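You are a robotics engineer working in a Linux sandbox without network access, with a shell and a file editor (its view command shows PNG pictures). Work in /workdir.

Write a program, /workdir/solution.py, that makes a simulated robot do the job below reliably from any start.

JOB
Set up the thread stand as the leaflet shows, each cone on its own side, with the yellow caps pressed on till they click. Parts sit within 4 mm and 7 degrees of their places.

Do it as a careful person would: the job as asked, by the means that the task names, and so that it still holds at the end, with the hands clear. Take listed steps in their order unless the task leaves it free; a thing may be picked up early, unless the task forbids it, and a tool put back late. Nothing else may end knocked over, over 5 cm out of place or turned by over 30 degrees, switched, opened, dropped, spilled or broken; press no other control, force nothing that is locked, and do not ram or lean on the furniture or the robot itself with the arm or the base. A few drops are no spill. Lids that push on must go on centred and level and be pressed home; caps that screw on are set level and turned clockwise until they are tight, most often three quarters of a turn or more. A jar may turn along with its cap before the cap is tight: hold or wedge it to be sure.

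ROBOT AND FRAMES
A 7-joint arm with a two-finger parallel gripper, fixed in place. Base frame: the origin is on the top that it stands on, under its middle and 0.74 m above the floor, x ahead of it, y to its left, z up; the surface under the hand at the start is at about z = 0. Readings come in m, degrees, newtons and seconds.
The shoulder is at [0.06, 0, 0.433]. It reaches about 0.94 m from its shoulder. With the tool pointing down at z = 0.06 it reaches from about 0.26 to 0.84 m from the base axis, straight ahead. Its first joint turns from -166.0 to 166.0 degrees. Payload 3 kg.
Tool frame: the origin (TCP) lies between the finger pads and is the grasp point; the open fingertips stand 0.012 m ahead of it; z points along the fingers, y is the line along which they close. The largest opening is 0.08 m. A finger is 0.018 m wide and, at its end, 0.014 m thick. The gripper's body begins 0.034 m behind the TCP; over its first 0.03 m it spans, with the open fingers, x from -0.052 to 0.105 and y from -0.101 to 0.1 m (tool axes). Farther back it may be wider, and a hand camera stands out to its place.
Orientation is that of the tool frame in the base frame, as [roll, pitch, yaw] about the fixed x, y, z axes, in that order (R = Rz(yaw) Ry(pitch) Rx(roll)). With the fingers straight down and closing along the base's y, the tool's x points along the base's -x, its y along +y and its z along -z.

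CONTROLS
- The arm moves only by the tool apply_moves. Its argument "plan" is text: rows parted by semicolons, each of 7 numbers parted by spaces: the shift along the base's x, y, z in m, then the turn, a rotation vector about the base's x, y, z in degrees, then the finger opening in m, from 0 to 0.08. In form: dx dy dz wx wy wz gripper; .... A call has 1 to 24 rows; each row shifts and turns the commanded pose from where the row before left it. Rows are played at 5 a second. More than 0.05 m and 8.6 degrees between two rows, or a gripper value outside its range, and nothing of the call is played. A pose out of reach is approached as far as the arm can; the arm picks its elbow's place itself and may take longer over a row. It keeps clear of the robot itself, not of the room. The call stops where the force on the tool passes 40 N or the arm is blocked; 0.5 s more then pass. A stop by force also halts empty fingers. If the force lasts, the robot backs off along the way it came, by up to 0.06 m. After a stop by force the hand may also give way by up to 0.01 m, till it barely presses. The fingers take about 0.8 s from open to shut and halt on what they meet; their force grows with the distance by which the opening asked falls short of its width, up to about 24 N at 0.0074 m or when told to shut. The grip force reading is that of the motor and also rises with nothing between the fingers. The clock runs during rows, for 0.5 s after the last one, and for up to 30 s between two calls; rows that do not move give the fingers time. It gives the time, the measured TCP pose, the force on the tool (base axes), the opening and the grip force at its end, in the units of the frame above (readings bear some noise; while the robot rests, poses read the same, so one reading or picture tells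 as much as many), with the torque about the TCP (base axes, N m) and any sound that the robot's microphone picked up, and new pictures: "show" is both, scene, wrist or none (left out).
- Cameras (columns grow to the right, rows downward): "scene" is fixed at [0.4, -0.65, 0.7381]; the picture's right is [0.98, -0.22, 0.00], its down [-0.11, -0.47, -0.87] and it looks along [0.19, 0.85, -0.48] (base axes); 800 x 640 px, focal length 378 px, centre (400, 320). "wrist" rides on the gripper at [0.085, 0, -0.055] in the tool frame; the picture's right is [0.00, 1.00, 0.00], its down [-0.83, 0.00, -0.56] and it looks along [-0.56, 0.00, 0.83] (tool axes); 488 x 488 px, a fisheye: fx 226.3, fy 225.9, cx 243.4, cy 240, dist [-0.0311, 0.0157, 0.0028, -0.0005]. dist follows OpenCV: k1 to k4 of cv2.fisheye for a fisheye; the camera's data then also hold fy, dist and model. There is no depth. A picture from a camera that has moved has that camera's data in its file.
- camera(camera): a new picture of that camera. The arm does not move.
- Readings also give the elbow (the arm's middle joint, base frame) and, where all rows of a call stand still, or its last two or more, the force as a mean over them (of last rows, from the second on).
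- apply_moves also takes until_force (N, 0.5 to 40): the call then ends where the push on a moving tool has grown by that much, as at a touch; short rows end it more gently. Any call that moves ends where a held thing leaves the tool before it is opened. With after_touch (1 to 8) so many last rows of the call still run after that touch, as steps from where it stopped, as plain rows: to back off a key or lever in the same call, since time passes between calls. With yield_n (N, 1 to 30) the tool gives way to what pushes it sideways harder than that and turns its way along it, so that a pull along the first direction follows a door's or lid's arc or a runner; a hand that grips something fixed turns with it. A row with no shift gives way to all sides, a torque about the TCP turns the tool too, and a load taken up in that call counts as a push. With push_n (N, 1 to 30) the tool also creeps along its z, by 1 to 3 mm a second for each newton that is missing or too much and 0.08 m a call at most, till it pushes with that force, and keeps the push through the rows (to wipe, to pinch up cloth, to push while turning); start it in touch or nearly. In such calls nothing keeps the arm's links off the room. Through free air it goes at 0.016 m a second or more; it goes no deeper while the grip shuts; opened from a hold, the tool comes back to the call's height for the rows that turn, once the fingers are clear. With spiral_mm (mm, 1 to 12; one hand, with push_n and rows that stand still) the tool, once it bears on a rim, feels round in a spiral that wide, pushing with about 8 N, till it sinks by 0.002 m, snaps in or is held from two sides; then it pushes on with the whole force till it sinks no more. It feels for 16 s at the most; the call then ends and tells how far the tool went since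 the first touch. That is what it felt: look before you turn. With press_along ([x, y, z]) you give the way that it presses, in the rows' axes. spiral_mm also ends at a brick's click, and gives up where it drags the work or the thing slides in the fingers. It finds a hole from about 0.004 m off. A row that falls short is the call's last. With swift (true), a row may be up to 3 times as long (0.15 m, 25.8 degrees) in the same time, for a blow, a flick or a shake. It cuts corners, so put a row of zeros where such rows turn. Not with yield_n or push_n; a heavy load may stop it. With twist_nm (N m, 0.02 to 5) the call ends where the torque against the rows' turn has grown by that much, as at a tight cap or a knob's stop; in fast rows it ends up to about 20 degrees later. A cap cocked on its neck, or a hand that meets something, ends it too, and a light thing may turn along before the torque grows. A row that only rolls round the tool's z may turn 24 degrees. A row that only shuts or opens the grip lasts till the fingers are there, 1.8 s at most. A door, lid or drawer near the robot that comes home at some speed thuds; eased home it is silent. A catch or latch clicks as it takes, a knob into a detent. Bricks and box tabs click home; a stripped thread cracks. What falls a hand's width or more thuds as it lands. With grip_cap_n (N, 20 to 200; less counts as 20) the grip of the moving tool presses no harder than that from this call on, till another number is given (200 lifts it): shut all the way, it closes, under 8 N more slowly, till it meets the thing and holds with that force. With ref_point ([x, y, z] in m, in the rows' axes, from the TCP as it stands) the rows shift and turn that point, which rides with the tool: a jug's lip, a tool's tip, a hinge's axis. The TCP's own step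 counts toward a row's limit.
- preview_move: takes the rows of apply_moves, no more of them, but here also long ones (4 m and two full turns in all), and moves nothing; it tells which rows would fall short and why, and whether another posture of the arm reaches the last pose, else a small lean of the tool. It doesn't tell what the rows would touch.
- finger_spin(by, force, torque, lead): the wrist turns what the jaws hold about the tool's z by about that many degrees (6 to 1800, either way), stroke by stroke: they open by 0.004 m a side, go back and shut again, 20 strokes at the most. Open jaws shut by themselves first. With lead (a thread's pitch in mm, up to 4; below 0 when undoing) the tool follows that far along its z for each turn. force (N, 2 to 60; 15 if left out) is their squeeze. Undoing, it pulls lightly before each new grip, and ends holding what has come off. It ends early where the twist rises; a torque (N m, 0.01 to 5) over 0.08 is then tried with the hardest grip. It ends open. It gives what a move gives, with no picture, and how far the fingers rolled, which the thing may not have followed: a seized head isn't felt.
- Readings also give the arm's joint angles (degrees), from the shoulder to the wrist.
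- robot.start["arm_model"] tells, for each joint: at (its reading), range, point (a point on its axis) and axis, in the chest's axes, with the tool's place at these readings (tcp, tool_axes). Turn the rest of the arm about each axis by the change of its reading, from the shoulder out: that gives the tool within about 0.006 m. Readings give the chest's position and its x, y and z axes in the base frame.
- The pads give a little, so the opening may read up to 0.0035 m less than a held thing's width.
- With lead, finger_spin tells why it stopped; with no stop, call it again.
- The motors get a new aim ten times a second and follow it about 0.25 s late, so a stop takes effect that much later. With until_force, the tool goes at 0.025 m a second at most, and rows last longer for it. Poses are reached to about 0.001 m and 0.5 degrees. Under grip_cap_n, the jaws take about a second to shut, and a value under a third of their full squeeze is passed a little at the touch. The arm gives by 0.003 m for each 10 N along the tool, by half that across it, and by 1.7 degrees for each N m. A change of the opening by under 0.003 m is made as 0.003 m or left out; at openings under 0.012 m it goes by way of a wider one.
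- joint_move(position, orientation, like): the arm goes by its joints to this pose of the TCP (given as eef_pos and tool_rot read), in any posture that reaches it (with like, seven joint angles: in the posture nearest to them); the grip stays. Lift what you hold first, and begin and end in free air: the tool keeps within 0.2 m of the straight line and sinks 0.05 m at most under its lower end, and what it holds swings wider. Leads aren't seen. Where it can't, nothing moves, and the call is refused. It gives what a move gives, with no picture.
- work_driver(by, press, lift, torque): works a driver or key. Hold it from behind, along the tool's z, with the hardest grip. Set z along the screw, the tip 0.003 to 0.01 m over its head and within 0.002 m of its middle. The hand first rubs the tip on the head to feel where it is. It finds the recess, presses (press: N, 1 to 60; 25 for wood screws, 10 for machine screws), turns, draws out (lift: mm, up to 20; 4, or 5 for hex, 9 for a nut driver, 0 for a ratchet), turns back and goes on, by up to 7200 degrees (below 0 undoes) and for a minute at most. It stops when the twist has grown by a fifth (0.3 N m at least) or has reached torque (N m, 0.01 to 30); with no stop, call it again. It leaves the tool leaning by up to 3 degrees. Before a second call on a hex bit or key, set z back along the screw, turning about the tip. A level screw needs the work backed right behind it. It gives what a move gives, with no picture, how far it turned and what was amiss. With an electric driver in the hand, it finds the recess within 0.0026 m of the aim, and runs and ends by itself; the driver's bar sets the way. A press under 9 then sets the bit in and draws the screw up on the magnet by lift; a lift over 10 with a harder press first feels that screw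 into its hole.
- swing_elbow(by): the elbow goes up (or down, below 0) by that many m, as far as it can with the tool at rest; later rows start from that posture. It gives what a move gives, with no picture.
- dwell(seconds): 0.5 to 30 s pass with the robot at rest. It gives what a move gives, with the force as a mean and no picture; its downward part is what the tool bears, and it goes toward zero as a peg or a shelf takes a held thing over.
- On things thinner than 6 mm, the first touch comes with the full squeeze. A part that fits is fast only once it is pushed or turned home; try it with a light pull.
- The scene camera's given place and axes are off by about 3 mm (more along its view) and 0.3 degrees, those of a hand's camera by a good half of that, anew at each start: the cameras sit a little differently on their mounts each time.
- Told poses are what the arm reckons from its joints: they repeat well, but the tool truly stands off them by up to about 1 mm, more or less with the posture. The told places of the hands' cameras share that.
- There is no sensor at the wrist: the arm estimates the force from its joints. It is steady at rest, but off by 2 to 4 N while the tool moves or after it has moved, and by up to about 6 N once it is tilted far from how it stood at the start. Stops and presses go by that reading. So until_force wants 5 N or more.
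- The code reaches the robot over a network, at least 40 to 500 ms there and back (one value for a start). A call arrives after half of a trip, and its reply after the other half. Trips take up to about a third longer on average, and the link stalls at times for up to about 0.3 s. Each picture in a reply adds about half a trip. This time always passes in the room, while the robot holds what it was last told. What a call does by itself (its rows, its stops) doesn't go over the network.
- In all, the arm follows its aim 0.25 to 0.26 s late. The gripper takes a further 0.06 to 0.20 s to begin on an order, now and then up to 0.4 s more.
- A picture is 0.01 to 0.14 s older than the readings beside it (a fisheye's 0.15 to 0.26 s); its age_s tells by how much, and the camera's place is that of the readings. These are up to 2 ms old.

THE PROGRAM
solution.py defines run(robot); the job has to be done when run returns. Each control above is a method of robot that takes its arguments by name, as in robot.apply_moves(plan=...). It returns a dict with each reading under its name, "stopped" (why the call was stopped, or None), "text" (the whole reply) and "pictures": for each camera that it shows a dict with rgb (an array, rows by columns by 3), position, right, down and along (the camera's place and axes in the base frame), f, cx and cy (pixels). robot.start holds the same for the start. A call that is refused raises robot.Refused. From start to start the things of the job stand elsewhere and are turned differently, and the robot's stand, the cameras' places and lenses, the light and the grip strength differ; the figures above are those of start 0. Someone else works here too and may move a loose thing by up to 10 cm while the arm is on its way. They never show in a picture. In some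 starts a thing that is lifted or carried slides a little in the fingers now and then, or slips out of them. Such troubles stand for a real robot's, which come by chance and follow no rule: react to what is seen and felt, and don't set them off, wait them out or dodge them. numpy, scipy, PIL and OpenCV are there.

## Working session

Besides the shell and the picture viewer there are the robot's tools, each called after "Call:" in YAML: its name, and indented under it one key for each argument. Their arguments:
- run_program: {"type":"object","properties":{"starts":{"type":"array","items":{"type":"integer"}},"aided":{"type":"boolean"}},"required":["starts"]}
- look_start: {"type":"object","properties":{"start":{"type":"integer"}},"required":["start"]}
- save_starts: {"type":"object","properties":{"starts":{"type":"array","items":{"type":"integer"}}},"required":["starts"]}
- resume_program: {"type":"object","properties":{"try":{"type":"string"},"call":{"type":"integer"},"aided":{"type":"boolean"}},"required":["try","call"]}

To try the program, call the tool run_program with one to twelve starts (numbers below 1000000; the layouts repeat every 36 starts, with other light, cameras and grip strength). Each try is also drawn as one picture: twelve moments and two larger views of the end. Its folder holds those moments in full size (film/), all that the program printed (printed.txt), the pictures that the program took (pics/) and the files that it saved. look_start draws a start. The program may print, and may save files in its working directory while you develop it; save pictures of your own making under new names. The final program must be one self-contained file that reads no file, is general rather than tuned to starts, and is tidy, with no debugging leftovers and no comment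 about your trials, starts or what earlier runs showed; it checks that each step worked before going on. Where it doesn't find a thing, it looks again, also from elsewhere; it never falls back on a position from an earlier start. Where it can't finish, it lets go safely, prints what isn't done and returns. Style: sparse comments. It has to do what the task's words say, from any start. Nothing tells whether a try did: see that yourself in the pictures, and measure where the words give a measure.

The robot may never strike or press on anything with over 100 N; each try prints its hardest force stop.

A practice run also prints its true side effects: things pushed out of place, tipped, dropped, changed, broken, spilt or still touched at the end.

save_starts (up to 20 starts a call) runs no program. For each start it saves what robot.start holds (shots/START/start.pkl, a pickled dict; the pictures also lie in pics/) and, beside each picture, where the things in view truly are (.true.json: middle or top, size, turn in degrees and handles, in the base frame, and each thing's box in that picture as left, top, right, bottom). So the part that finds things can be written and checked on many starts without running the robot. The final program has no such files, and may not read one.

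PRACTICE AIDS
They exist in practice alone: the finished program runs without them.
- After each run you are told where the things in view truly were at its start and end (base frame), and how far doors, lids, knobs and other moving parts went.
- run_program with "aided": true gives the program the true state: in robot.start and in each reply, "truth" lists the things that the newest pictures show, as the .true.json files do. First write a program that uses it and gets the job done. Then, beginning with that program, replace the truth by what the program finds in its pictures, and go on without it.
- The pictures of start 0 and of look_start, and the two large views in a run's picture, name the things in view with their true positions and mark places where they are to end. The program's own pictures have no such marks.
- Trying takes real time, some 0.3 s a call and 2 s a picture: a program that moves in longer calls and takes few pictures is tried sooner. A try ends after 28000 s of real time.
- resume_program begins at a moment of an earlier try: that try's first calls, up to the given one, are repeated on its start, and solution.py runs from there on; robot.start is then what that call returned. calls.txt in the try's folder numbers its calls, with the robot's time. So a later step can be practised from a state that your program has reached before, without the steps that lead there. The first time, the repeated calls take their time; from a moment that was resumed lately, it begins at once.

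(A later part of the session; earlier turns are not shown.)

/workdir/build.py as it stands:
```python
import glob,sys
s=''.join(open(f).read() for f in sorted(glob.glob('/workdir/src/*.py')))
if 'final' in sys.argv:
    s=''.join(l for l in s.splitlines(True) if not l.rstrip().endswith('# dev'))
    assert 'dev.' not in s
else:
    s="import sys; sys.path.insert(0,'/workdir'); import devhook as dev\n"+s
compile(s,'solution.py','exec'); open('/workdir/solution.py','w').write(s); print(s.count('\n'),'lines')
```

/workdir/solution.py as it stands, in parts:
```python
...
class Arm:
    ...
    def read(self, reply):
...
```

```bash
cd /workdir && rm -f sabotage.json && python3 build.py final && cp solution.py tmp/final_v2i.py && wc -l solution.py && awk 'length>120{print FILENAME": "FNR}' solution.py; grep -n -i -E "# dev|devhook|sabotage|truth|open\(|pickle|json" solution.py; python3 -m pyflakes solution.py 2>&1 | head; python3 -c "import ast;ast.parse(open('solution.py').read());print('ok')"; grep -n "#" solution.py | head -80
```

```text
2035 lines
2035 solution.py
1434:def way_to_open(scene, part, points, tried, tolls):
1459:    way = way_to_open(scene, part, points, tried, tolls)
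python3.13: No module named pyflakes
ok
12:# ---------------------------------------------------------------- geometry
58:# ---------------------------------------------------------------- the arm's model
195:# ---------------------------------------------------------------- the things' shapes (mm; origin under the middle)
393:# ---------------------------------------------------------------- pictures
396:# Bounds on log(R/G), log(B/G) and log brightness against the table top, and their softness.
544:        # Steel that lies flat mirrors the ceiling; steel that stands has no colour of its own.
594:# ---------------------------------------------------------------- fitting shapes to pictures
788:# ---------------------------------------------------------------- moving
947:# ---------------------------------------------------------------- what is where
1242:# ---------------------------------------------------------------- planning
1474:# ---------------------------------------------------------------- the job
1483:# Offsets at which a part is tried on a rim, along and across the camera's line of sight.
1506:    # ------------------------------------------------------------ looking
1667:    # ------------------------------------------------------------ taking a part
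1778:    # ------------------------------------------------------------ placing a part
1904:    # ------------------------------------------------------------ checking a part
1960:    # ------------------------------------------------------------ the whole
```

```bash
cd /workdir && cat > tmp/unused.py <<'E'
import ast,re,sys,collections
src=open('solution.py').read()
t=ast.parse(src)
names=collections.Counter()
for n in ast.walk(t):
    if isinstance(n,ast.Name) and isinstance(n.ctx,ast.Load): names[n.id]+=1
    if isinstance(n,ast.Attribute) and isinstance(n.ctx,ast.Load): names[n.attr]+=1
defs=[]
for n in ast.walk(t):
    if isinstance(n,(ast.FunctionDef,ast.ClassDef)): defs.append(n.name)
    if isinstance(n,(ast.Import,ast.ImportFrom)):
        for a in n.names: defs.append((a.asname or a.name).split('.')[0])
for n in t.body:
    if isinstance(n,ast.Assign):
        for x in n.targets:
            for y in ast.walk(x):
                if isinstance(y,ast.Name): defs.append(y.id)
print('unused', [d for d in defs if names[d]==0 and not d.startswith('__')])
for f in ast.walk(t):
    if isinstance(f,ast.FunctionDef):
        st={n.id for n in ast.walk(f) if isinstance(n,ast.Name) and isinstance(n.ctx,ast.Store)}
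        ld={n.id for n in ast.walk(f) if isinstance(n,ast.Name) and isinstance(n.ctx,ast.Load)}
        args={a.arg for a in f.args.args}
        u=[x for x in (st|args)-ld if x not in('_','self')]
        if u: print(f.name,u)
import builtins
allst={n.id for n in ast.walk(t) if isinstance(n,ast.Name) and isinstance(n.ctx,ast.Store)}|set(defs)|{a.arg for n in ast.walk(t) if isinstance(n,(ast.FunctionDef,ast.Lambda)) for a in n.args.args+n.args.kwonlyargs+([n.args.kwarg] if n.args.kwarg else [])+([n.args.vararg] if n.args.vararg else [])}|{n.name for n in ast.walk(t) if isinstance(n,ast.ExceptHandler) and n.name}
print('undefined',{n.id for n in ast.walk(t) if isinstance(n,ast.Name) and isinstance(n.ctx,ast.Load)}-allst-set(dir(builtins)))
E
python3 tmp/unused.py
```

```text
unused ['run']
undefined set()
```

Call:
run_program:
  starts: [206,207,208,209,210,211,212,213,215,216,217,218]

```text
start 206: the program ran to its end; ended at 594 s after 318 calls; force stops 0; side effects: none; picture: runs/048_start206/film.png
truly, at the start (base frame, m): thread stand foot middle [0.533, 0.155, 0.018], turned -129.0 degrees; cone spindle middle [0.848, 0.359, 0.067], turned -130.0 degrees; cone holder middle [0.747, 0.417, 0.018], turned -130.0 degrees; red thread cone middle [0.367, -0.121, 0.044], turned -126.0 degrees; cone spindle middle [0.803, 0.305, 0.067], turned -130.0 degrees; cone holder middle [0.683, 0.34, 0.018], turned -130.0 degrees; blue thread cone middle [0.432, -0.033, 0.044], turned -126.0 degrees; guide mast middle [0.759, 0.251, 0.091], turned -130.0 degrees; thread guide middle [0.297, -0.001, 0.013], turned -126.0 degrees; spindle cap middle [0.384, 0.028, 0.013], turned -126.0 degrees; spindle cap middle [0.295, -0.093, 0.013],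 turned -126.0 degrees
truly, at the end (base frame, m): thread stand foot middle [0.533, 0.155, 0.018], turned -129.0 degrees; cone holder middle [0.485, 0.123, 0.042], turned -153.0 degrees; red thread cone middle [0.553, 0.21, 0.078], turned -75.0 degrees; blue thread cone middle [0.485, 0.123, 0.078], turned -105.0 degrees; guide mast middle [0.564, 0.13, 0.097], turned -128.0 degrees; thread guide middle [0.542, 0.147, 0.172], turned -128.0 degrees; spindle cap middle [0.553, 0.21, 0.132], turned -123.0 degrees; spindle cap middle [0.485, 0.123, 0.132], turned -150.0 degrees; thread stand leaflet middle [0.739, -0.045, 0.133], turned -135.0 degrees; thread cone tray middle [0.343, -0.035, 0.007], turned -126.0 degrees; spindle tray middle [0.749, 0.35, 0.014], turned -130.0 degrees
cap, left: the cap isn't where it was
The thread stand is set up.

start 207: the program ran to its end; ended at 632 s after 310 calls; force stops 0; side effects: none; picture: runs/048_start207/film.png
truly, at the start (base frame, m): thread stand foot middle [0.532, 0.193, 0.018], turned 47.0 degrees; cone spindle middle [0.234, 0.014, 0.067], turned 42.0 degrees; cone holder middle [0.326, -0.059, 0.018], turned 42.0 degrees; red thread cone middle [0.703, 0.507, 0.044], turned 37.0 degrees; cone spindle middle [0.286, 0.06, 0.067], turned 42.0 degrees; cone holder middle [0.4, 0.008, 0.018], turned 42.0 degrees; blue thread cone middle [0.615, 0.441, 0.044], turned 37.0 degrees; guide mast middle [0.338, 0.107, 0.091], turned 42.0 degrees; thread guide middle [0.735, 0.371, 0.013], turned 37.0 degrees; spindle cap middle [0.644, 0.369, 0.013], turned 37.0 degrees; spindle cap middle [0.764, 0.459, 0.013], turned 37.0 degrees; spindle tray middle [0.333, 0.008, 0.014], turned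 42.0 degrees
truly, at the end (base frame, m): thread stand foot middle [0.532, 0.193, 0.018], turned 47.0 degrees; cone holder middle [0.509, 0.141, 0.042], turned 75.0 degrees; red thread cone middle [0.509, 0.141, 0.078], turned 0.0 degrees; cone holder middle [0.583, 0.221, 0.042], turned 18.0 degrees; blue thread cone middle [0.584, 0.221, 0.078], turned 24.0 degrees; guide mast middle [0.503, 0.22, 0.097], turned 48.0 degrees; thread guide middle [0.525, 0.202, 0.172], turned 48.0 degrees; spindle cap middle [0.509, 0.141, 0.132], turned 17.0 degrees; spindle cap middle [0.583, 0.221, 0.132], turned -34.0 degrees; thread stand leaflet middle [0.316, 0.401, 0.133], turned 45.0 degrees; thread cone tray middle [0.695, 0.426, 0.007], turned 37.0 degrees; spindle tray middle [0.332, 0.008, 0.014], turned 42.0 degrees
cap, left: the cap isn't where it was
The thread stand is set up.

start 208: the program ran to its end; ended at 560 s after 295 calls; force stops 0; side effects: none; picture: runs/048_start208/film.png
truly, at the start (base frame, m): thread stand foot middle [0.489, 0.234, 0.018], turned -138.0 degrees; cone spindle middle [0.796, 0.357, 0.067], turned -135.0 degrees; cone holder middle [0.701, 0.425, 0.018], turned -135.0 degrees; red thread cone middle [0.366, -0.072, 0.044], turned -120.0 degrees; cone spindle middle [0.746, 0.308, 0.067], turned -135.0 degrees; cone holder middle [0.63, 0.355, 0.018], turned -135.0 degrees; blue thread cone middle [0.421, 0.023, 0.044], turned -120.0 degrees; guide mast middle [0.697, 0.259, 0.091], turned -135.0 degrees; thread guide middle [0.283, 0.039, 0.013], turned -120.0 degrees; spindle cap middle [0.366, 0.078, 0.013], turned -120.0 degrees; spindle cap middle [0.291, -0.052, 0.013], turned -120.0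 degrees; thread cone tray middle [0.333, 0.01, 0.007], turned -120.0 degrees; spindle tray middle [0.697, 0.358, 0.014], turned -135.0 degrees
truly, at the end (base frame, m): thread stand foot middle [0.489, 0.234, 0.018], turned -138.0 degrees; cone holder middle [0.436, 0.211, 0.042], turned -153.0 degrees; red thread cone middle [0.518, 0.286, 0.078], turned -62.0 degrees; cone holder middle [0.518, 0.286, 0.042], turned -137.0 degrees; blue thread cone middle [0.436, 0.211, 0.078], turned -93.0 degrees; guide mast middle [0.516, 0.205, 0.097], turned -136.0 degrees; thread guide middle [0.497, 0.225, 0.172], turned -136.0 degrees; spindle cap middle [0.518, 0.286, 0.132], turned -78.0 degrees; spindle cap middle [0.436, 0.211, 0.132], turned 28.0 degrees; spindle tray middle [0.697, 0.358, 0.014], turned -135.0 degrees; thread stand leaflet middle [0.703, -0.01, 0.133], turned -135.0 degrees; thread cone tray middle [0.333, 0.01, 0.007], turned -120.0 degrees
The thread stand is set up.

start 209: the program ran to its end; ended at 507 s after 297 calls; force stops 0; side effects: none; picture: runs/048_start209/film.png
truly, at the start (base frame, m): thread stand foot middle [0.515, 0.111, 0.018], turned 48.0 degrees; cone spindle middle [0.229, -0.118, 0.067], turned 71.0 degrees; cone holder middle [0.344, -0.136, 0.018], turned 71.0 degrees; red thread cone middle [0.713, 0.395, 0.044], turned 35.0 degrees; cone spindle middle [0.252, -0.051, 0.067], turned 71.0 degrees; cone holder middle [0.377, -0.042, 0.018], turned 71.0 degrees; blue thread cone middle [0.623, 0.331, 0.044], turned 35.0 degrees; guide mast middle [0.275, 0.015, 0.091], turned 71.0 degrees; thread guide middle [0.742, 0.258, 0.013], turned 35.0 degrees; spindle cap middle [0.65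, 0.258, 0.013], turned 35.0 degrees; spindle cap middle [0.773, 0.345, 0.013], turned 35.0 degrees; thread stand leaflet middle [0.322, 0.329, 0.133], turned 45.0 degrees; spindle tray middle [0.318, -0.074, 0.014], turned 71.0 degrees; thread cone tray middle [0.709, 0.306, 0.007], turned 35.0 degrees
truly, at the end (base frame, m): thread stand foot middle [0.515, 0.111, 0.018], turned 48.0 degrees; cone holder middle [0.566, 0.14, 0.042], turned 180.0 degrees; red thread cone middle [0.493, 0.058, 0.078], turned 9.0 degrees; cone holder middle [0.492, 0.058, 0.042], turned 134.0 degrees; blue thread cone middle [0.566, 0.14, 0.078], turned 23.0 degrees; guide mast middle [0.487, 0.137, 0.097], turned 49.0 degrees; thread guide middle [0.508, 0.118, 0.171], turned 49.0 degrees; spindle cap middle [0.492, 0.058, 0.132], turned -5.0 degrees; spindle cap middle [0.566, 0.14, 0.132], turned 25.0 degrees; thread stand leaflet middle [0.322, 0.329, 0.133], turned 45.0 degrees; thread cone tray middle [0.709, 0.306, 0.007], turned 35.0 degrees; spindle tray middle [0.318, -0.074, 0.014], turned 71.0 degrees
The thread stand is set up.

start 210: the program ran to its end; ended at 527 s after 317 calls; force stops 0; side effects: none; picture: runs/048_start210/film.png
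truly, at the start (base frame, m): thread stand foot middle [0.266, 0.396, 0.018], turned -99.0 degrees; cone spindle middle [0.336, 0.726, 0.067], turned -85.0 degrees; cone holder middle [0.224, 0.696, 0.018], turned -85.0 degrees; red thread cone middle [0.337, 0.062, 0.044], turned -92.0 degrees; cone spindle middle [0.343, 0.657, 0.067], turned -85.0 degrees; cone holder middle [0.232, 0.597, 0.018], turned -85.0 degrees; blue thread cone middle [0.341, 0.172, 0.044], turned -92.0 degrees; guide mast middle [0.349, 0.587, 0.091], turned -85.0 degrees; thread guide middle [0.211, 0.121, 0.013], turned -92.0 degrees; spindle cap middle [0.266, 0.194, 0.013], turned -92.0 degrees; spindle cap middle [0.262, 0.044, 0.013], turned -92.0 degrees; thread stand leaflet middle [0.555, 0.39, 0.133], turned -90.0 degrees; thread cone tray middle [0.269, 0.119, 0.007], turned -92.0 degrees
truly, at the end (base frame, m): thread stand foot middle [0.266, 0.396, 0.018], turned -99.0 degrees; cone holder middle [0.239, 0.345, 0.042], turned -110.0 degrees; red thread cone middle [0.257, 0.453, 0.078], turned -56.0 degrees; cone holder middle [0.257, 0.453, 0.042], turned -97.0 degrees; blue thread cone middle [0.24, 0.345, 0.078], turned -57.0 degrees; guide mast middle [0.304, 0.39, 0.097], turned -99.0 degrees; thread guide middle [0.276, 0.394, 0.171], turned -99.0 degrees; spindle cap middle [0.257, 0.453, 0.132], turned -86.0 degrees; spindle cap middle [0.239, 0.345, 0.132], turned -101.0 degrees; thread stand leaflet middle [0.555, 0.39, 0.133], turned -90.0 degrees; spindle tray middle [0.273, 0.65, 0.014], turned -85.0 degrees; thread cone tray middle [0.269, 0.119, 0.007], turned -92.0 degrees
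red cone, left: the red cone isn't where it was
The thread stand is set up.

start 211: the program ran to its end; ended at 648 s after 341 calls; force stops 0; side effects: none; picture: runs/048_start211/film.png
truly, at the start (base frame, m): thread stand foot middle [0.497, -0.269, 0.018], turned -168.0 degrees; cone spindle middle [0.829, -0.371, 0.067], turned 169.0 degrees; cone holder middle [0.831, -0.254, 0.018], turned 169.0 degrees; red thread cone middle [0.177, -0.356, 0.044], turned -162.0 degrees; cone spindle middle [0.76, -0.358, 0.067], turned 169.0 degrees; cone holder middle [0.732, -0.236, 0.018], turned 169.0 degrees; blue thread cone middle [0.281, -0.322, 0.044], turned -162.0 degrees; guide mast middle [0.691, -0.345, 0.091], turned 169.0 degrees; thread guide middle [0.189, -0.217, 0.013], turned -162.0 degrees; spindle cap middle [0.277, -0.244, 0.013], turned -162.0 degrees; spindle cap middle [0.134, -0.291, 0.013], turned -162.0 degrees
truly, at the end (base frame, m): thread stand foot middle [0.497, -0.269, 0.018], turned -168.0 degrees; cone holder middle [0.44, -0.262, 0.042], turned 162.0 degrees; red thread cone middle [0.547, -0.242, 0.078], turned -105.0 degrees; cone holder middle [0.547, -0.241, 0.042], turned 162.0 degrees; blue thread cone middle [0.439, -0.262, 0.078], turned 81.0 degrees; guide mast middle [0.505, -0.307, 0.097], turned -170.0 degrees; thread guide middle [0.5, -0.279, 0.171], turned -170.0 degrees; spindle cap middle [0.547, -0.241, 0.132], turned -90.0 degrees; spindle cap middle [0.44, -0.262, 0.132], turned -49.0 degrees; thread stand leaflet middle [0.466, -0.56, 0.133], turned -180.0 degrees; spindle tray middle [0.773, -0.289, 0.014], turned 169.0 degrees; thread cone tray middle [0.207, -0.272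, 0.007], turned -162.0 degrees
blue cone, right: the part slipped out
The thread stand is set up.

start 212: the program ran to its end; ended at 639 s after 304 calls; force stops 0; side effects: none; picture: runs/048_start212/film.png
truly, at the start (base frame, m): thread stand foot middle [0.47, 0.182, 0.018], turned -136.0 degrees; cone spindle middle [0.758, 0.327, 0.067], turned -149.0 degrees; cone holder middle [0.682, 0.415, 0.018], turned -149.0 degrees; red thread cone middle [0.324, -0.081, 0.044], turned -131.0 degrees; cone spindle middle [0.698, 0.291, 0.067], turned -149.0 degrees; cone holder middle [0.596, 0.364, 0.018], turned -149.0 degrees; blue thread cone middle [0.396, 0.003, 0.044], turned -131.0 degrees; guide mast middle [0.639, 0.255, 0.091], turned -149.0 degrees; thread guide middle [0.264, 0.044, 0.013], turned -131.0 degrees; spindle cap middle [0.352, 0.067, 0.013], turned -131.0 degrees; spindle cap middle [0.255, -0.047, 0.013], turned -131.0 degrees
truly, at the end (base frame, m): thread stand foot middle [0.47, 0.182, 0.018], turned -136.0 degrees; cone holder middle [0.418, 0.156, 0.042], turned -166.0 degrees; red thread cone middle [0.497, 0.233, 0.078], turned -88.0 degrees; cone holder middle [0.497, 0.233, 0.042], turned -150.0 degrees; blue thread cone middle [0.418, 0.156, 0.078], turned -103.0 degrees; guide mast middle [0.498, 0.153, 0.097], turned -137.0 degrees; thread guide middle [0.479, 0.173, 0.172], turned -137.0 degrees; spindle cap middle [0.497, 0.233, 0.132], turned -102.0 degrees; spindle cap middle [0.418, 0.156, 0.132], turned -130.0 degrees; thread stand leaflet middle [0.668, -0.045, 0.133], turned -135.0 degrees; thread cone tray middle [0.314, 0.0, 0.007], turned -131.0 degrees; spindle tray middle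 [0.662, 0.351, 0.014], turned -149.0 degrees
The thread stand is set up.

start 213: the program ran to its end; ended at 524 s after 287 calls; force stops 0; side effects: none; picture: runs/048_start213/film.png
truly, at the start (base frame, m): thread stand foot middle [0.284, 0.396, 0.018], turned -86.0 degrees; cone spindle middle [0.336, 0.749, 0.067], turned -72.0 degrees; cone holder middle [0.232, 0.695, 0.018], turned -72.0 degrees; red thread cone middle [0.35, 0.062, 0.044], turned -99.0 degrees; cone spindle middle [0.357, 0.682, 0.067], turned -72.0 degrees; cone holder middle [0.263, 0.6, 0.018], turned -72.0 degrees; blue thread cone middle [0.368, 0.17, 0.044], turned -99.0 degrees; guide mast middle [0.378, 0.616, 0.091], turned -72.0 degrees; thread guide middle [0.233, 0.137, 0.013], turned -99.0 degrees; spindle cap middle [0.298, 0.202, 0.013], turned -99.0 degrees; spindle cap middle [0.273, 0.054, 0.013], turned -99.0 degrees; thread stand leaflet middle [0.555, 0.39, 0.133], turned -90.0 degrees; thread cone tray middle [0.29, 0.127, 0.007], turned -99.0 degrees; spindle tray middle [0.29, 0.661, 0.014], turned -72.0 degrees
truly, at the end (base frame, m): thread stand foot middle [0.284, 0.396, 0.018], turned -86.0 degrees; cone holder middle [0.27, 0.34, 0.042], turned -97.0 degrees; red thread cone middle [0.262, 0.449, 0.078], turned -94.0 degrees; cone holder middle [0.262, 0.449, 0.042], turned -98.0 degrees; blue thread cone middle [0.27, 0.34, 0.078], turned -96.0 degrees; guide mast middle [0.323, 0.398, 0.097], turned -86.0 degrees; thread guide middle [0.294, 0.396, 0.171], turned -86.0 degrees; spindle cap middle [0.262, 0.449, 0.132], turned -141.0 degrees; spindle cap middle [0.27, 0.34, 0.132], turned 133.0 degrees; thread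 stand leaflet middle [0.555, 0.39, 0.133], turned -90.0 degrees; spindle tray middle [0.29, 0.661, 0.014], turned -72.0 degrees; thread cone tray middle [0.29, 0.127, 0.007], turned -99.0 degrees
The thread stand is set up.

start 215: the program ran to its end; ended at 612 s after 349 calls; force stops 0; side effects: none; picture: runs/048_start215/film.png
truly, at the start (base frame, m): thread stand foot middle [0.393, -0.261, 0.018], turned -164.0 degrees; cone spindle middle [0.707, -0.382, 0.067], turned 160.0 degrees; cone holder middle [0.727, -0.267, 0.018], turned 160.0 degrees; red thread cone middle [0.06, -0.372, 0.044], turned 177.0 degrees; cone spindle middle [0.641, -0.359, 0.067], turned 160.0 degrees; cone holder middle [0.633, -0.233, 0.018], turned 160.0 degrees; blue thread cone middle [0.17, -0.379, 0.044], turned 177.0 degrees; guide mast middle [0.575, -0.335, 0.091], turned 160.0 degrees; thread guide middle [0.123, -0.248, 0.013], turned 177.0 degrees; spindle cap middle [0.194, -0.305, 0.013], turned 177.0 degrees; spindle cap middle [0.045, -0.296, 0.013], turned 177.0 degrees; spindle tray middle [0.665, -0.293, 0.014], turned 160.0 degrees
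truly, at the end (base frame, m): thread stand foot middle [0.393, -0.261, 0.018], turned -164.0 degrees; cone holder middle [0.441, -0.229, 0.042], turned 132.0 degrees; red thread cone middle [0.441, -0.229, 0.078], turned -152.0 degrees; cone holder middle [0.335, -0.259, 0.042], turned 20.0 degrees; blue thread cone middle [0.335, -0.258, 0.078], turned -153.0 degrees; guide mast middle [0.404, -0.298, 0.097], turned -163.0 degrees; thread guide middle [0.395, -0.271, 0.171], turned -163.0 degrees; spindle cap middle [0.441, -0.229, 0.132], turned -179.0 degrees; spindle cap middle [0.335, -0.259, 0.132], turned 166.0 degrees; thread stand leaflet middle [0.39, -0.555, 0.133], turned 180.0 degrees; thread cone tray middle [0.119, -0.306, 0.007], turned 177.0 degrees; spindle tray middle [0.665, -0.293, 0.014], turned 160.0 degrees
holder, left: the holder isn't where it was
holder, right: the holder didn't come along
The thread stand is set up.

start 216: the program did not end by itself; ended at 184 s after 100 calls; force stops 0; side effects: none; picture: runs/048_start216/film.png
truly, at the start (base frame, m): thread stand foot middle [0.226, 0.394, 0.018], turned -91.0 degrees; cone spindle middle [0.37, 0.712, 0.067], turned -107.0 degrees; cone holder middle [0.254, 0.726, 0.018], turned -107.0 degrees; red thread cone middle [0.374, 0.085, 0.044], turned -78.0 degrees; cone spindle middle [0.35, 0.645, 0.067], turned -107.0 degrees; cone holder middle [0.225, 0.63, 0.018], turned -107.0 degrees; blue thread cone middle [0.35, 0.192, 0.044], turned -78.0 degrees; guide mast middle [0.33, 0.578, 0.091], turned -107.0 degrees; thread guide middle [0.237, 0.111, 0.013], turned -78.0 degrees; spindle cap middle [0.273, 0.196, 0.013], turned -78.0 degrees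; spindle cap middle [0.305, 0.049, 0.013], turned -78.0 degrees; thread stand leaflet middle [0.555, 0.39, 0.133], turned -90.0 degrees; thread cone tray middle [0.294, 0.124, 0.007], turned -78.0 degrees
truly, at the end (base frame, m): thread stand foot middle [0.226, 0.394, 0.018], turned -91.0 degrees; cone spindle middle [0.207, 0.339, 0.073], turned -90.0 degrees; cone holder middle [0.254, 0.726, 0.018], turned -107.0 degrees; red thread cone middle [0.374, 0.085, 0.044], turned -78.0 degrees; cone spindle middle [0.209, 0.449, 0.073], turned -74.0 degrees; cone holder middle [0.284, 0.609, 0.018], turned -107.0 degrees; blue thread cone middle [0.35, 0.192, 0.044], turned -78.0 degrees; guide mast middle [0.33, 0.578, 0.091], turned -107.0 degrees; thread guide middle [0.237, 0.111, 0.013], turned -78.0 degrees; spindle cap middle [0.273, 0.196, 0.013], turned -78.0 degrees; spindle cap middle [0.305, 0.049, 0.013], turned -78.0 degrees; spindle tray middle [0.283, 0.665, 0.014], turned -107.0 degrees
holder, left: the holder isn't where it was

start 217: the program ran to its end; ended at 516 s after 285 calls; force stops 0; side effects: none; picture: runs/048_start217/film.png
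truly, at the start (base frame, m): thread stand foot middle [0.512, 0.241, 0.018], turned -13.0 degrees; cone spindle middle [0.195, 0.376, 0.067], turned -6.0 degrees; cone holder middle [0.202, 0.259, 0.018], turned -6.0 degrees; red thread cone middle [0.82, 0.338, 0.044], turned 14.0 degrees; cone spindle middle [0.264, 0.368, 0.067], turned -6.0 degrees; cone holder middle [0.302, 0.249, 0.018], turned -6.0 degrees; blue thread cone middle [0.713, 0.311, 0.044], turned 14.0 degrees; guide mast middle [0.334, 0.361, 0.091], turned -6.0 degrees; thread guide middle [0.798, 0.2, 0.013], turned 14.0 degrees; spindle cap middle [0.712, 0.233, 0.013], turned 14.0 degrees; spindle cap middle [0.857, 0.27, 0.013], turned 14.0 degrees; spindle tray middle [0.257, 0.299, 0.014], turned -6.0 degrees; thread stand leaflet middle [0.51, 0.555, 0.133], turned 0.0 degrees
truly, at the end (base frame, m): thread stand foot middle [0.512, 0.241, 0.018], turned -13.0 degrees; cone holder middle [0.561, 0.211, 0.042], turned -82.0 degrees; red thread cone middle [0.455, 0.237, 0.078], turned 167.0 degrees; cone holder middle [0.454, 0.237, 0.042], turned -19.0 degrees; blue thread cone middle [0.561, 0.211, 0.078], turned -14.0 degrees; guide mast middle [0.52, 0.28, 0.097], turned -12.0 degrees; thread guide middle [0.515, 0.253, 0.172], turned -12.0 degrees; spindle cap middle [0.454, 0.236, 0.132], turned -29.0 degrees; spindle cap middle [0.561, 0.211, 0.132], turned -133.0 degrees; thread stand leaflet middle [0.51, 0.555, 0.133], turned 0.0 degrees; thread cone tray middle [0.784, 0.257, 0.007], turned 14.0 degrees; spindle tray middle [0.257, 0.299, 0.014], turned -6.0 degrees
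The thread stand is set up.

start 218: the program ran to its end; ended at 639 s after 307 calls; force stops 0; side effects: none; picture: runs/048_start218/film.png
truly, at the start (base frame, m): thread stand foot middle [0.417, 0.248, 0.018], turned -1.0 degrees; cone spindle middle [0.083, 0.383, 0.067], turned -9.0 degrees; cone holder middle [0.085, 0.267, 0.018], turned -9.0 degrees; red thread cone middle [0.718, 0.327, 0.044], turned -6.0 degrees; cone spindle middle [0.152, 0.373, 0.067], turned -9.0 degrees; cone holder middle [0.184, 0.251, 0.018], turned -9.0 degrees; blue thread cone middle [0.609, 0.338, 0.044], turned -6.0 degrees; guide mast middle [0.221, 0.362, 0.091], turned -9.0 degrees; thread guide middle [0.651, 0.205, 0.013], turned -6.0 degrees; spindle cap middle [0.582, 0.265, 0.013], turned -6.0 degrees; spindle cap middle [0.731, 0.25, 0.013], turned -6.0 degrees; spindle tray middle [0.141, 0.304, 0.014], turned -9.0 degrees; thread stand leaflet middle [0.41, 0.555, 0.133], turned 0.0 degrees
truly, at the end (base frame, m): thread stand foot middle [0.417, 0.248, 0.018], turned -1.0 degrees; cone holder middle [0.362, 0.231, 0.042], turned -70.0 degrees; red thread cone middle [0.362, 0.231, 0.078], turned -21.0 degrees; cone holder middle [0.471, 0.229, 0.042], turned -89.0 degrees; blue thread cone middle [0.472, 0.23, 0.078], turned 8.0 degrees; guide mast middle [0.418, 0.288, 0.097], turned 1.0 degrees; thread guide middle [0.418, 0.259, 0.172], turned 1.0 degrees; spindle cap middle [0.362, 0.231, 0.132], turned -49.0 degrees; spindle cap middle [0.472, 0.229, 0.132], turned 23.0 degrees; thread stand leaflet middle [0.41, 0.555, 0.133], turned 0.0 degrees; thread cone tray middle [0.657, 0.263, 0.007], turned -6.0 degrees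; spindle tray middle [0.141, 0.303, 0.014], turned -9.0 degrees
cap, left: the cap isn't where it was
The thread stand is set up.
```

```bash
cd /workdir; ls -la runs/048_start216 runs/048_start216/pics | tail -40; cat runs/048_start216/printed.txt; tail -25 runs/048_start216/calls.txt | cut -c1-260
```

```text
-rw-r--r-- 1 agent agent    277 Jan  1  1970 032_wrist.json
-rw-r--r-- 1 agent agent 311291 Jan  1  1970 032_wrist.png
-rw-r--r-- 1 agent agent    275 Jan  1  1970 037_wrist.json
-rw-r--r-- 1 agent agent 316274 Jan  1  1970 037_wrist.png
-rw-r--r-- 1 agent agent    273 Jan  1  1970 040_wrist.json
-rw-r--r-- 1 agent agent 312990 Jan  1  1970 040_wrist.png
-rw-r--r-- 1 agent agent    273 Jan  1  1970 043_wrist.json
-rw-r--r-- 1 agent agent 308439 Jan  1  1970 043_wrist.png
-rw-r--r-- 1 agent agent    275 Jan  1  1970 046_wrist.json
-rw-r--r-- 1 agent agent 313579 Jan  1  1970 046_wrist.png
-rw-r--r-- 1 agent agent    275 Jan  1  1970 051_wrist.json
-rw-r--r-- 1 agent agent 306271 Jan  1  1970 051_wrist.png
-rw-r--r-- 1 agent agent    273 Jan  1  1970 058_wrist.json
-rw-r--r-- 1 agent agent 300389 Jan  1  1970 058_wrist.png
-rw-r--r-- 1 agent agent    275 Jan  1  1970 069_wrist.json
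-rw-r--r-- 1 agent agent 310802 Jan  1  1970 069_wrist.png
-rw-r--r-- 1 agent agent    275 Jan  1  1970 074_wrist.json
-rw-r--r-- 1 agent agent 306980 Jan  1  1970 074_wrist.png
-rw-r--r-- 1 agent agent    276 Jan  1  1970 076_wrist.json
-rw-r--r-- 1 agent agent 302415 Jan  1  1970 076_wrist.png
-rw-r--r-- 1 agent agent    276 Jan  1  1970 079_wrist.json
-rw-r--r-- 1 agent agent 298172 Jan  1  1970 079_wrist.png
-rw-r--r-- 1 agent agent    276 Jan  1  1970 082_wrist.json
-rw-r--r-- 1 agent agent 306473 Jan  1  1970 082_wrist.png
-rw-r--r-- 1 agent agent    279 Jan  1  1970 086_wrist.json
-rw-r--r-- 1 agent agent 304053 Jan  1  1970 086_wrist.png
-rw-r--r-- 1 agent agent    278 Jan  1  1970 092_wrist.json
-rw-r--r-- 1 agent agent 300420 Jan  1  1970 092_wrist.png
-rw-r--r-- 1 agent agent    277 Jan  1  1970 102_wrist.json
-rw-r--r-- 1 agent agent 307101 Jan  1  1970 102_wrist.png
-rw-r--r-- 1 agent agent    278 Jan  1  1970 107_wrist.json
-rw-r--r-- 1 agent agent 307975 Jan  1  1970 107_wrist.png
-rw-r--r-- 1 agent agent    277 Jan  1  1970 109_wrist.json
-rw-r--r-- 1 agent agent 308761 Jan  1  1970 109_wrist.png
-rw-r--r-- 1 agent agent    278 Jan  1  1970 118_wrist.json
-rw-r--r-- 1 agent agent 313981 Jan  1  1970 118_wrist.png
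-rw-r--r-- 1 agent agent    278 Jan  1  1970 121_wrist.json
-rw-r--r-- 1 agent agent 318393 Jan  1  1970 121_wrist.png
-rw-r--r-- 1 agent agent    269 Jan  1  1970 123_wrist.json
-rw-r--r-- 1 agent agent 311851 Jan  1  1970 123_wrist.png
holder, left: the holder isn't where it was
76 146.9 s apply_moves
77 147.7 s apply_moves
78 149.1 s apply_moves
79 150.9 s apply_moves
80 151.9 s apply_moves
81 153.2 s apply_moves
82 154.0 s apply_moves
83 155.0 s apply_moves
84 157.5 s joint_move
85 158.4 s joint_move
86 159.2 s apply_moves
87 162.6 s apply_moves
88 163.4 s apply_moves
89 164.3 s apply_moves
90 165.1 s apply_moves
91 166.2 s apply_moves
92 168.0 s apply_moves
93 169.1 s apply_moves
94 170.1 s apply_moves
95 171.3 s joint_move
96 172.1 s apply_moves
97 175.8 s joint_move
98 176.6 s apply_moves
99 183.2 s joint_move
100 184.0 s apply_moves
```

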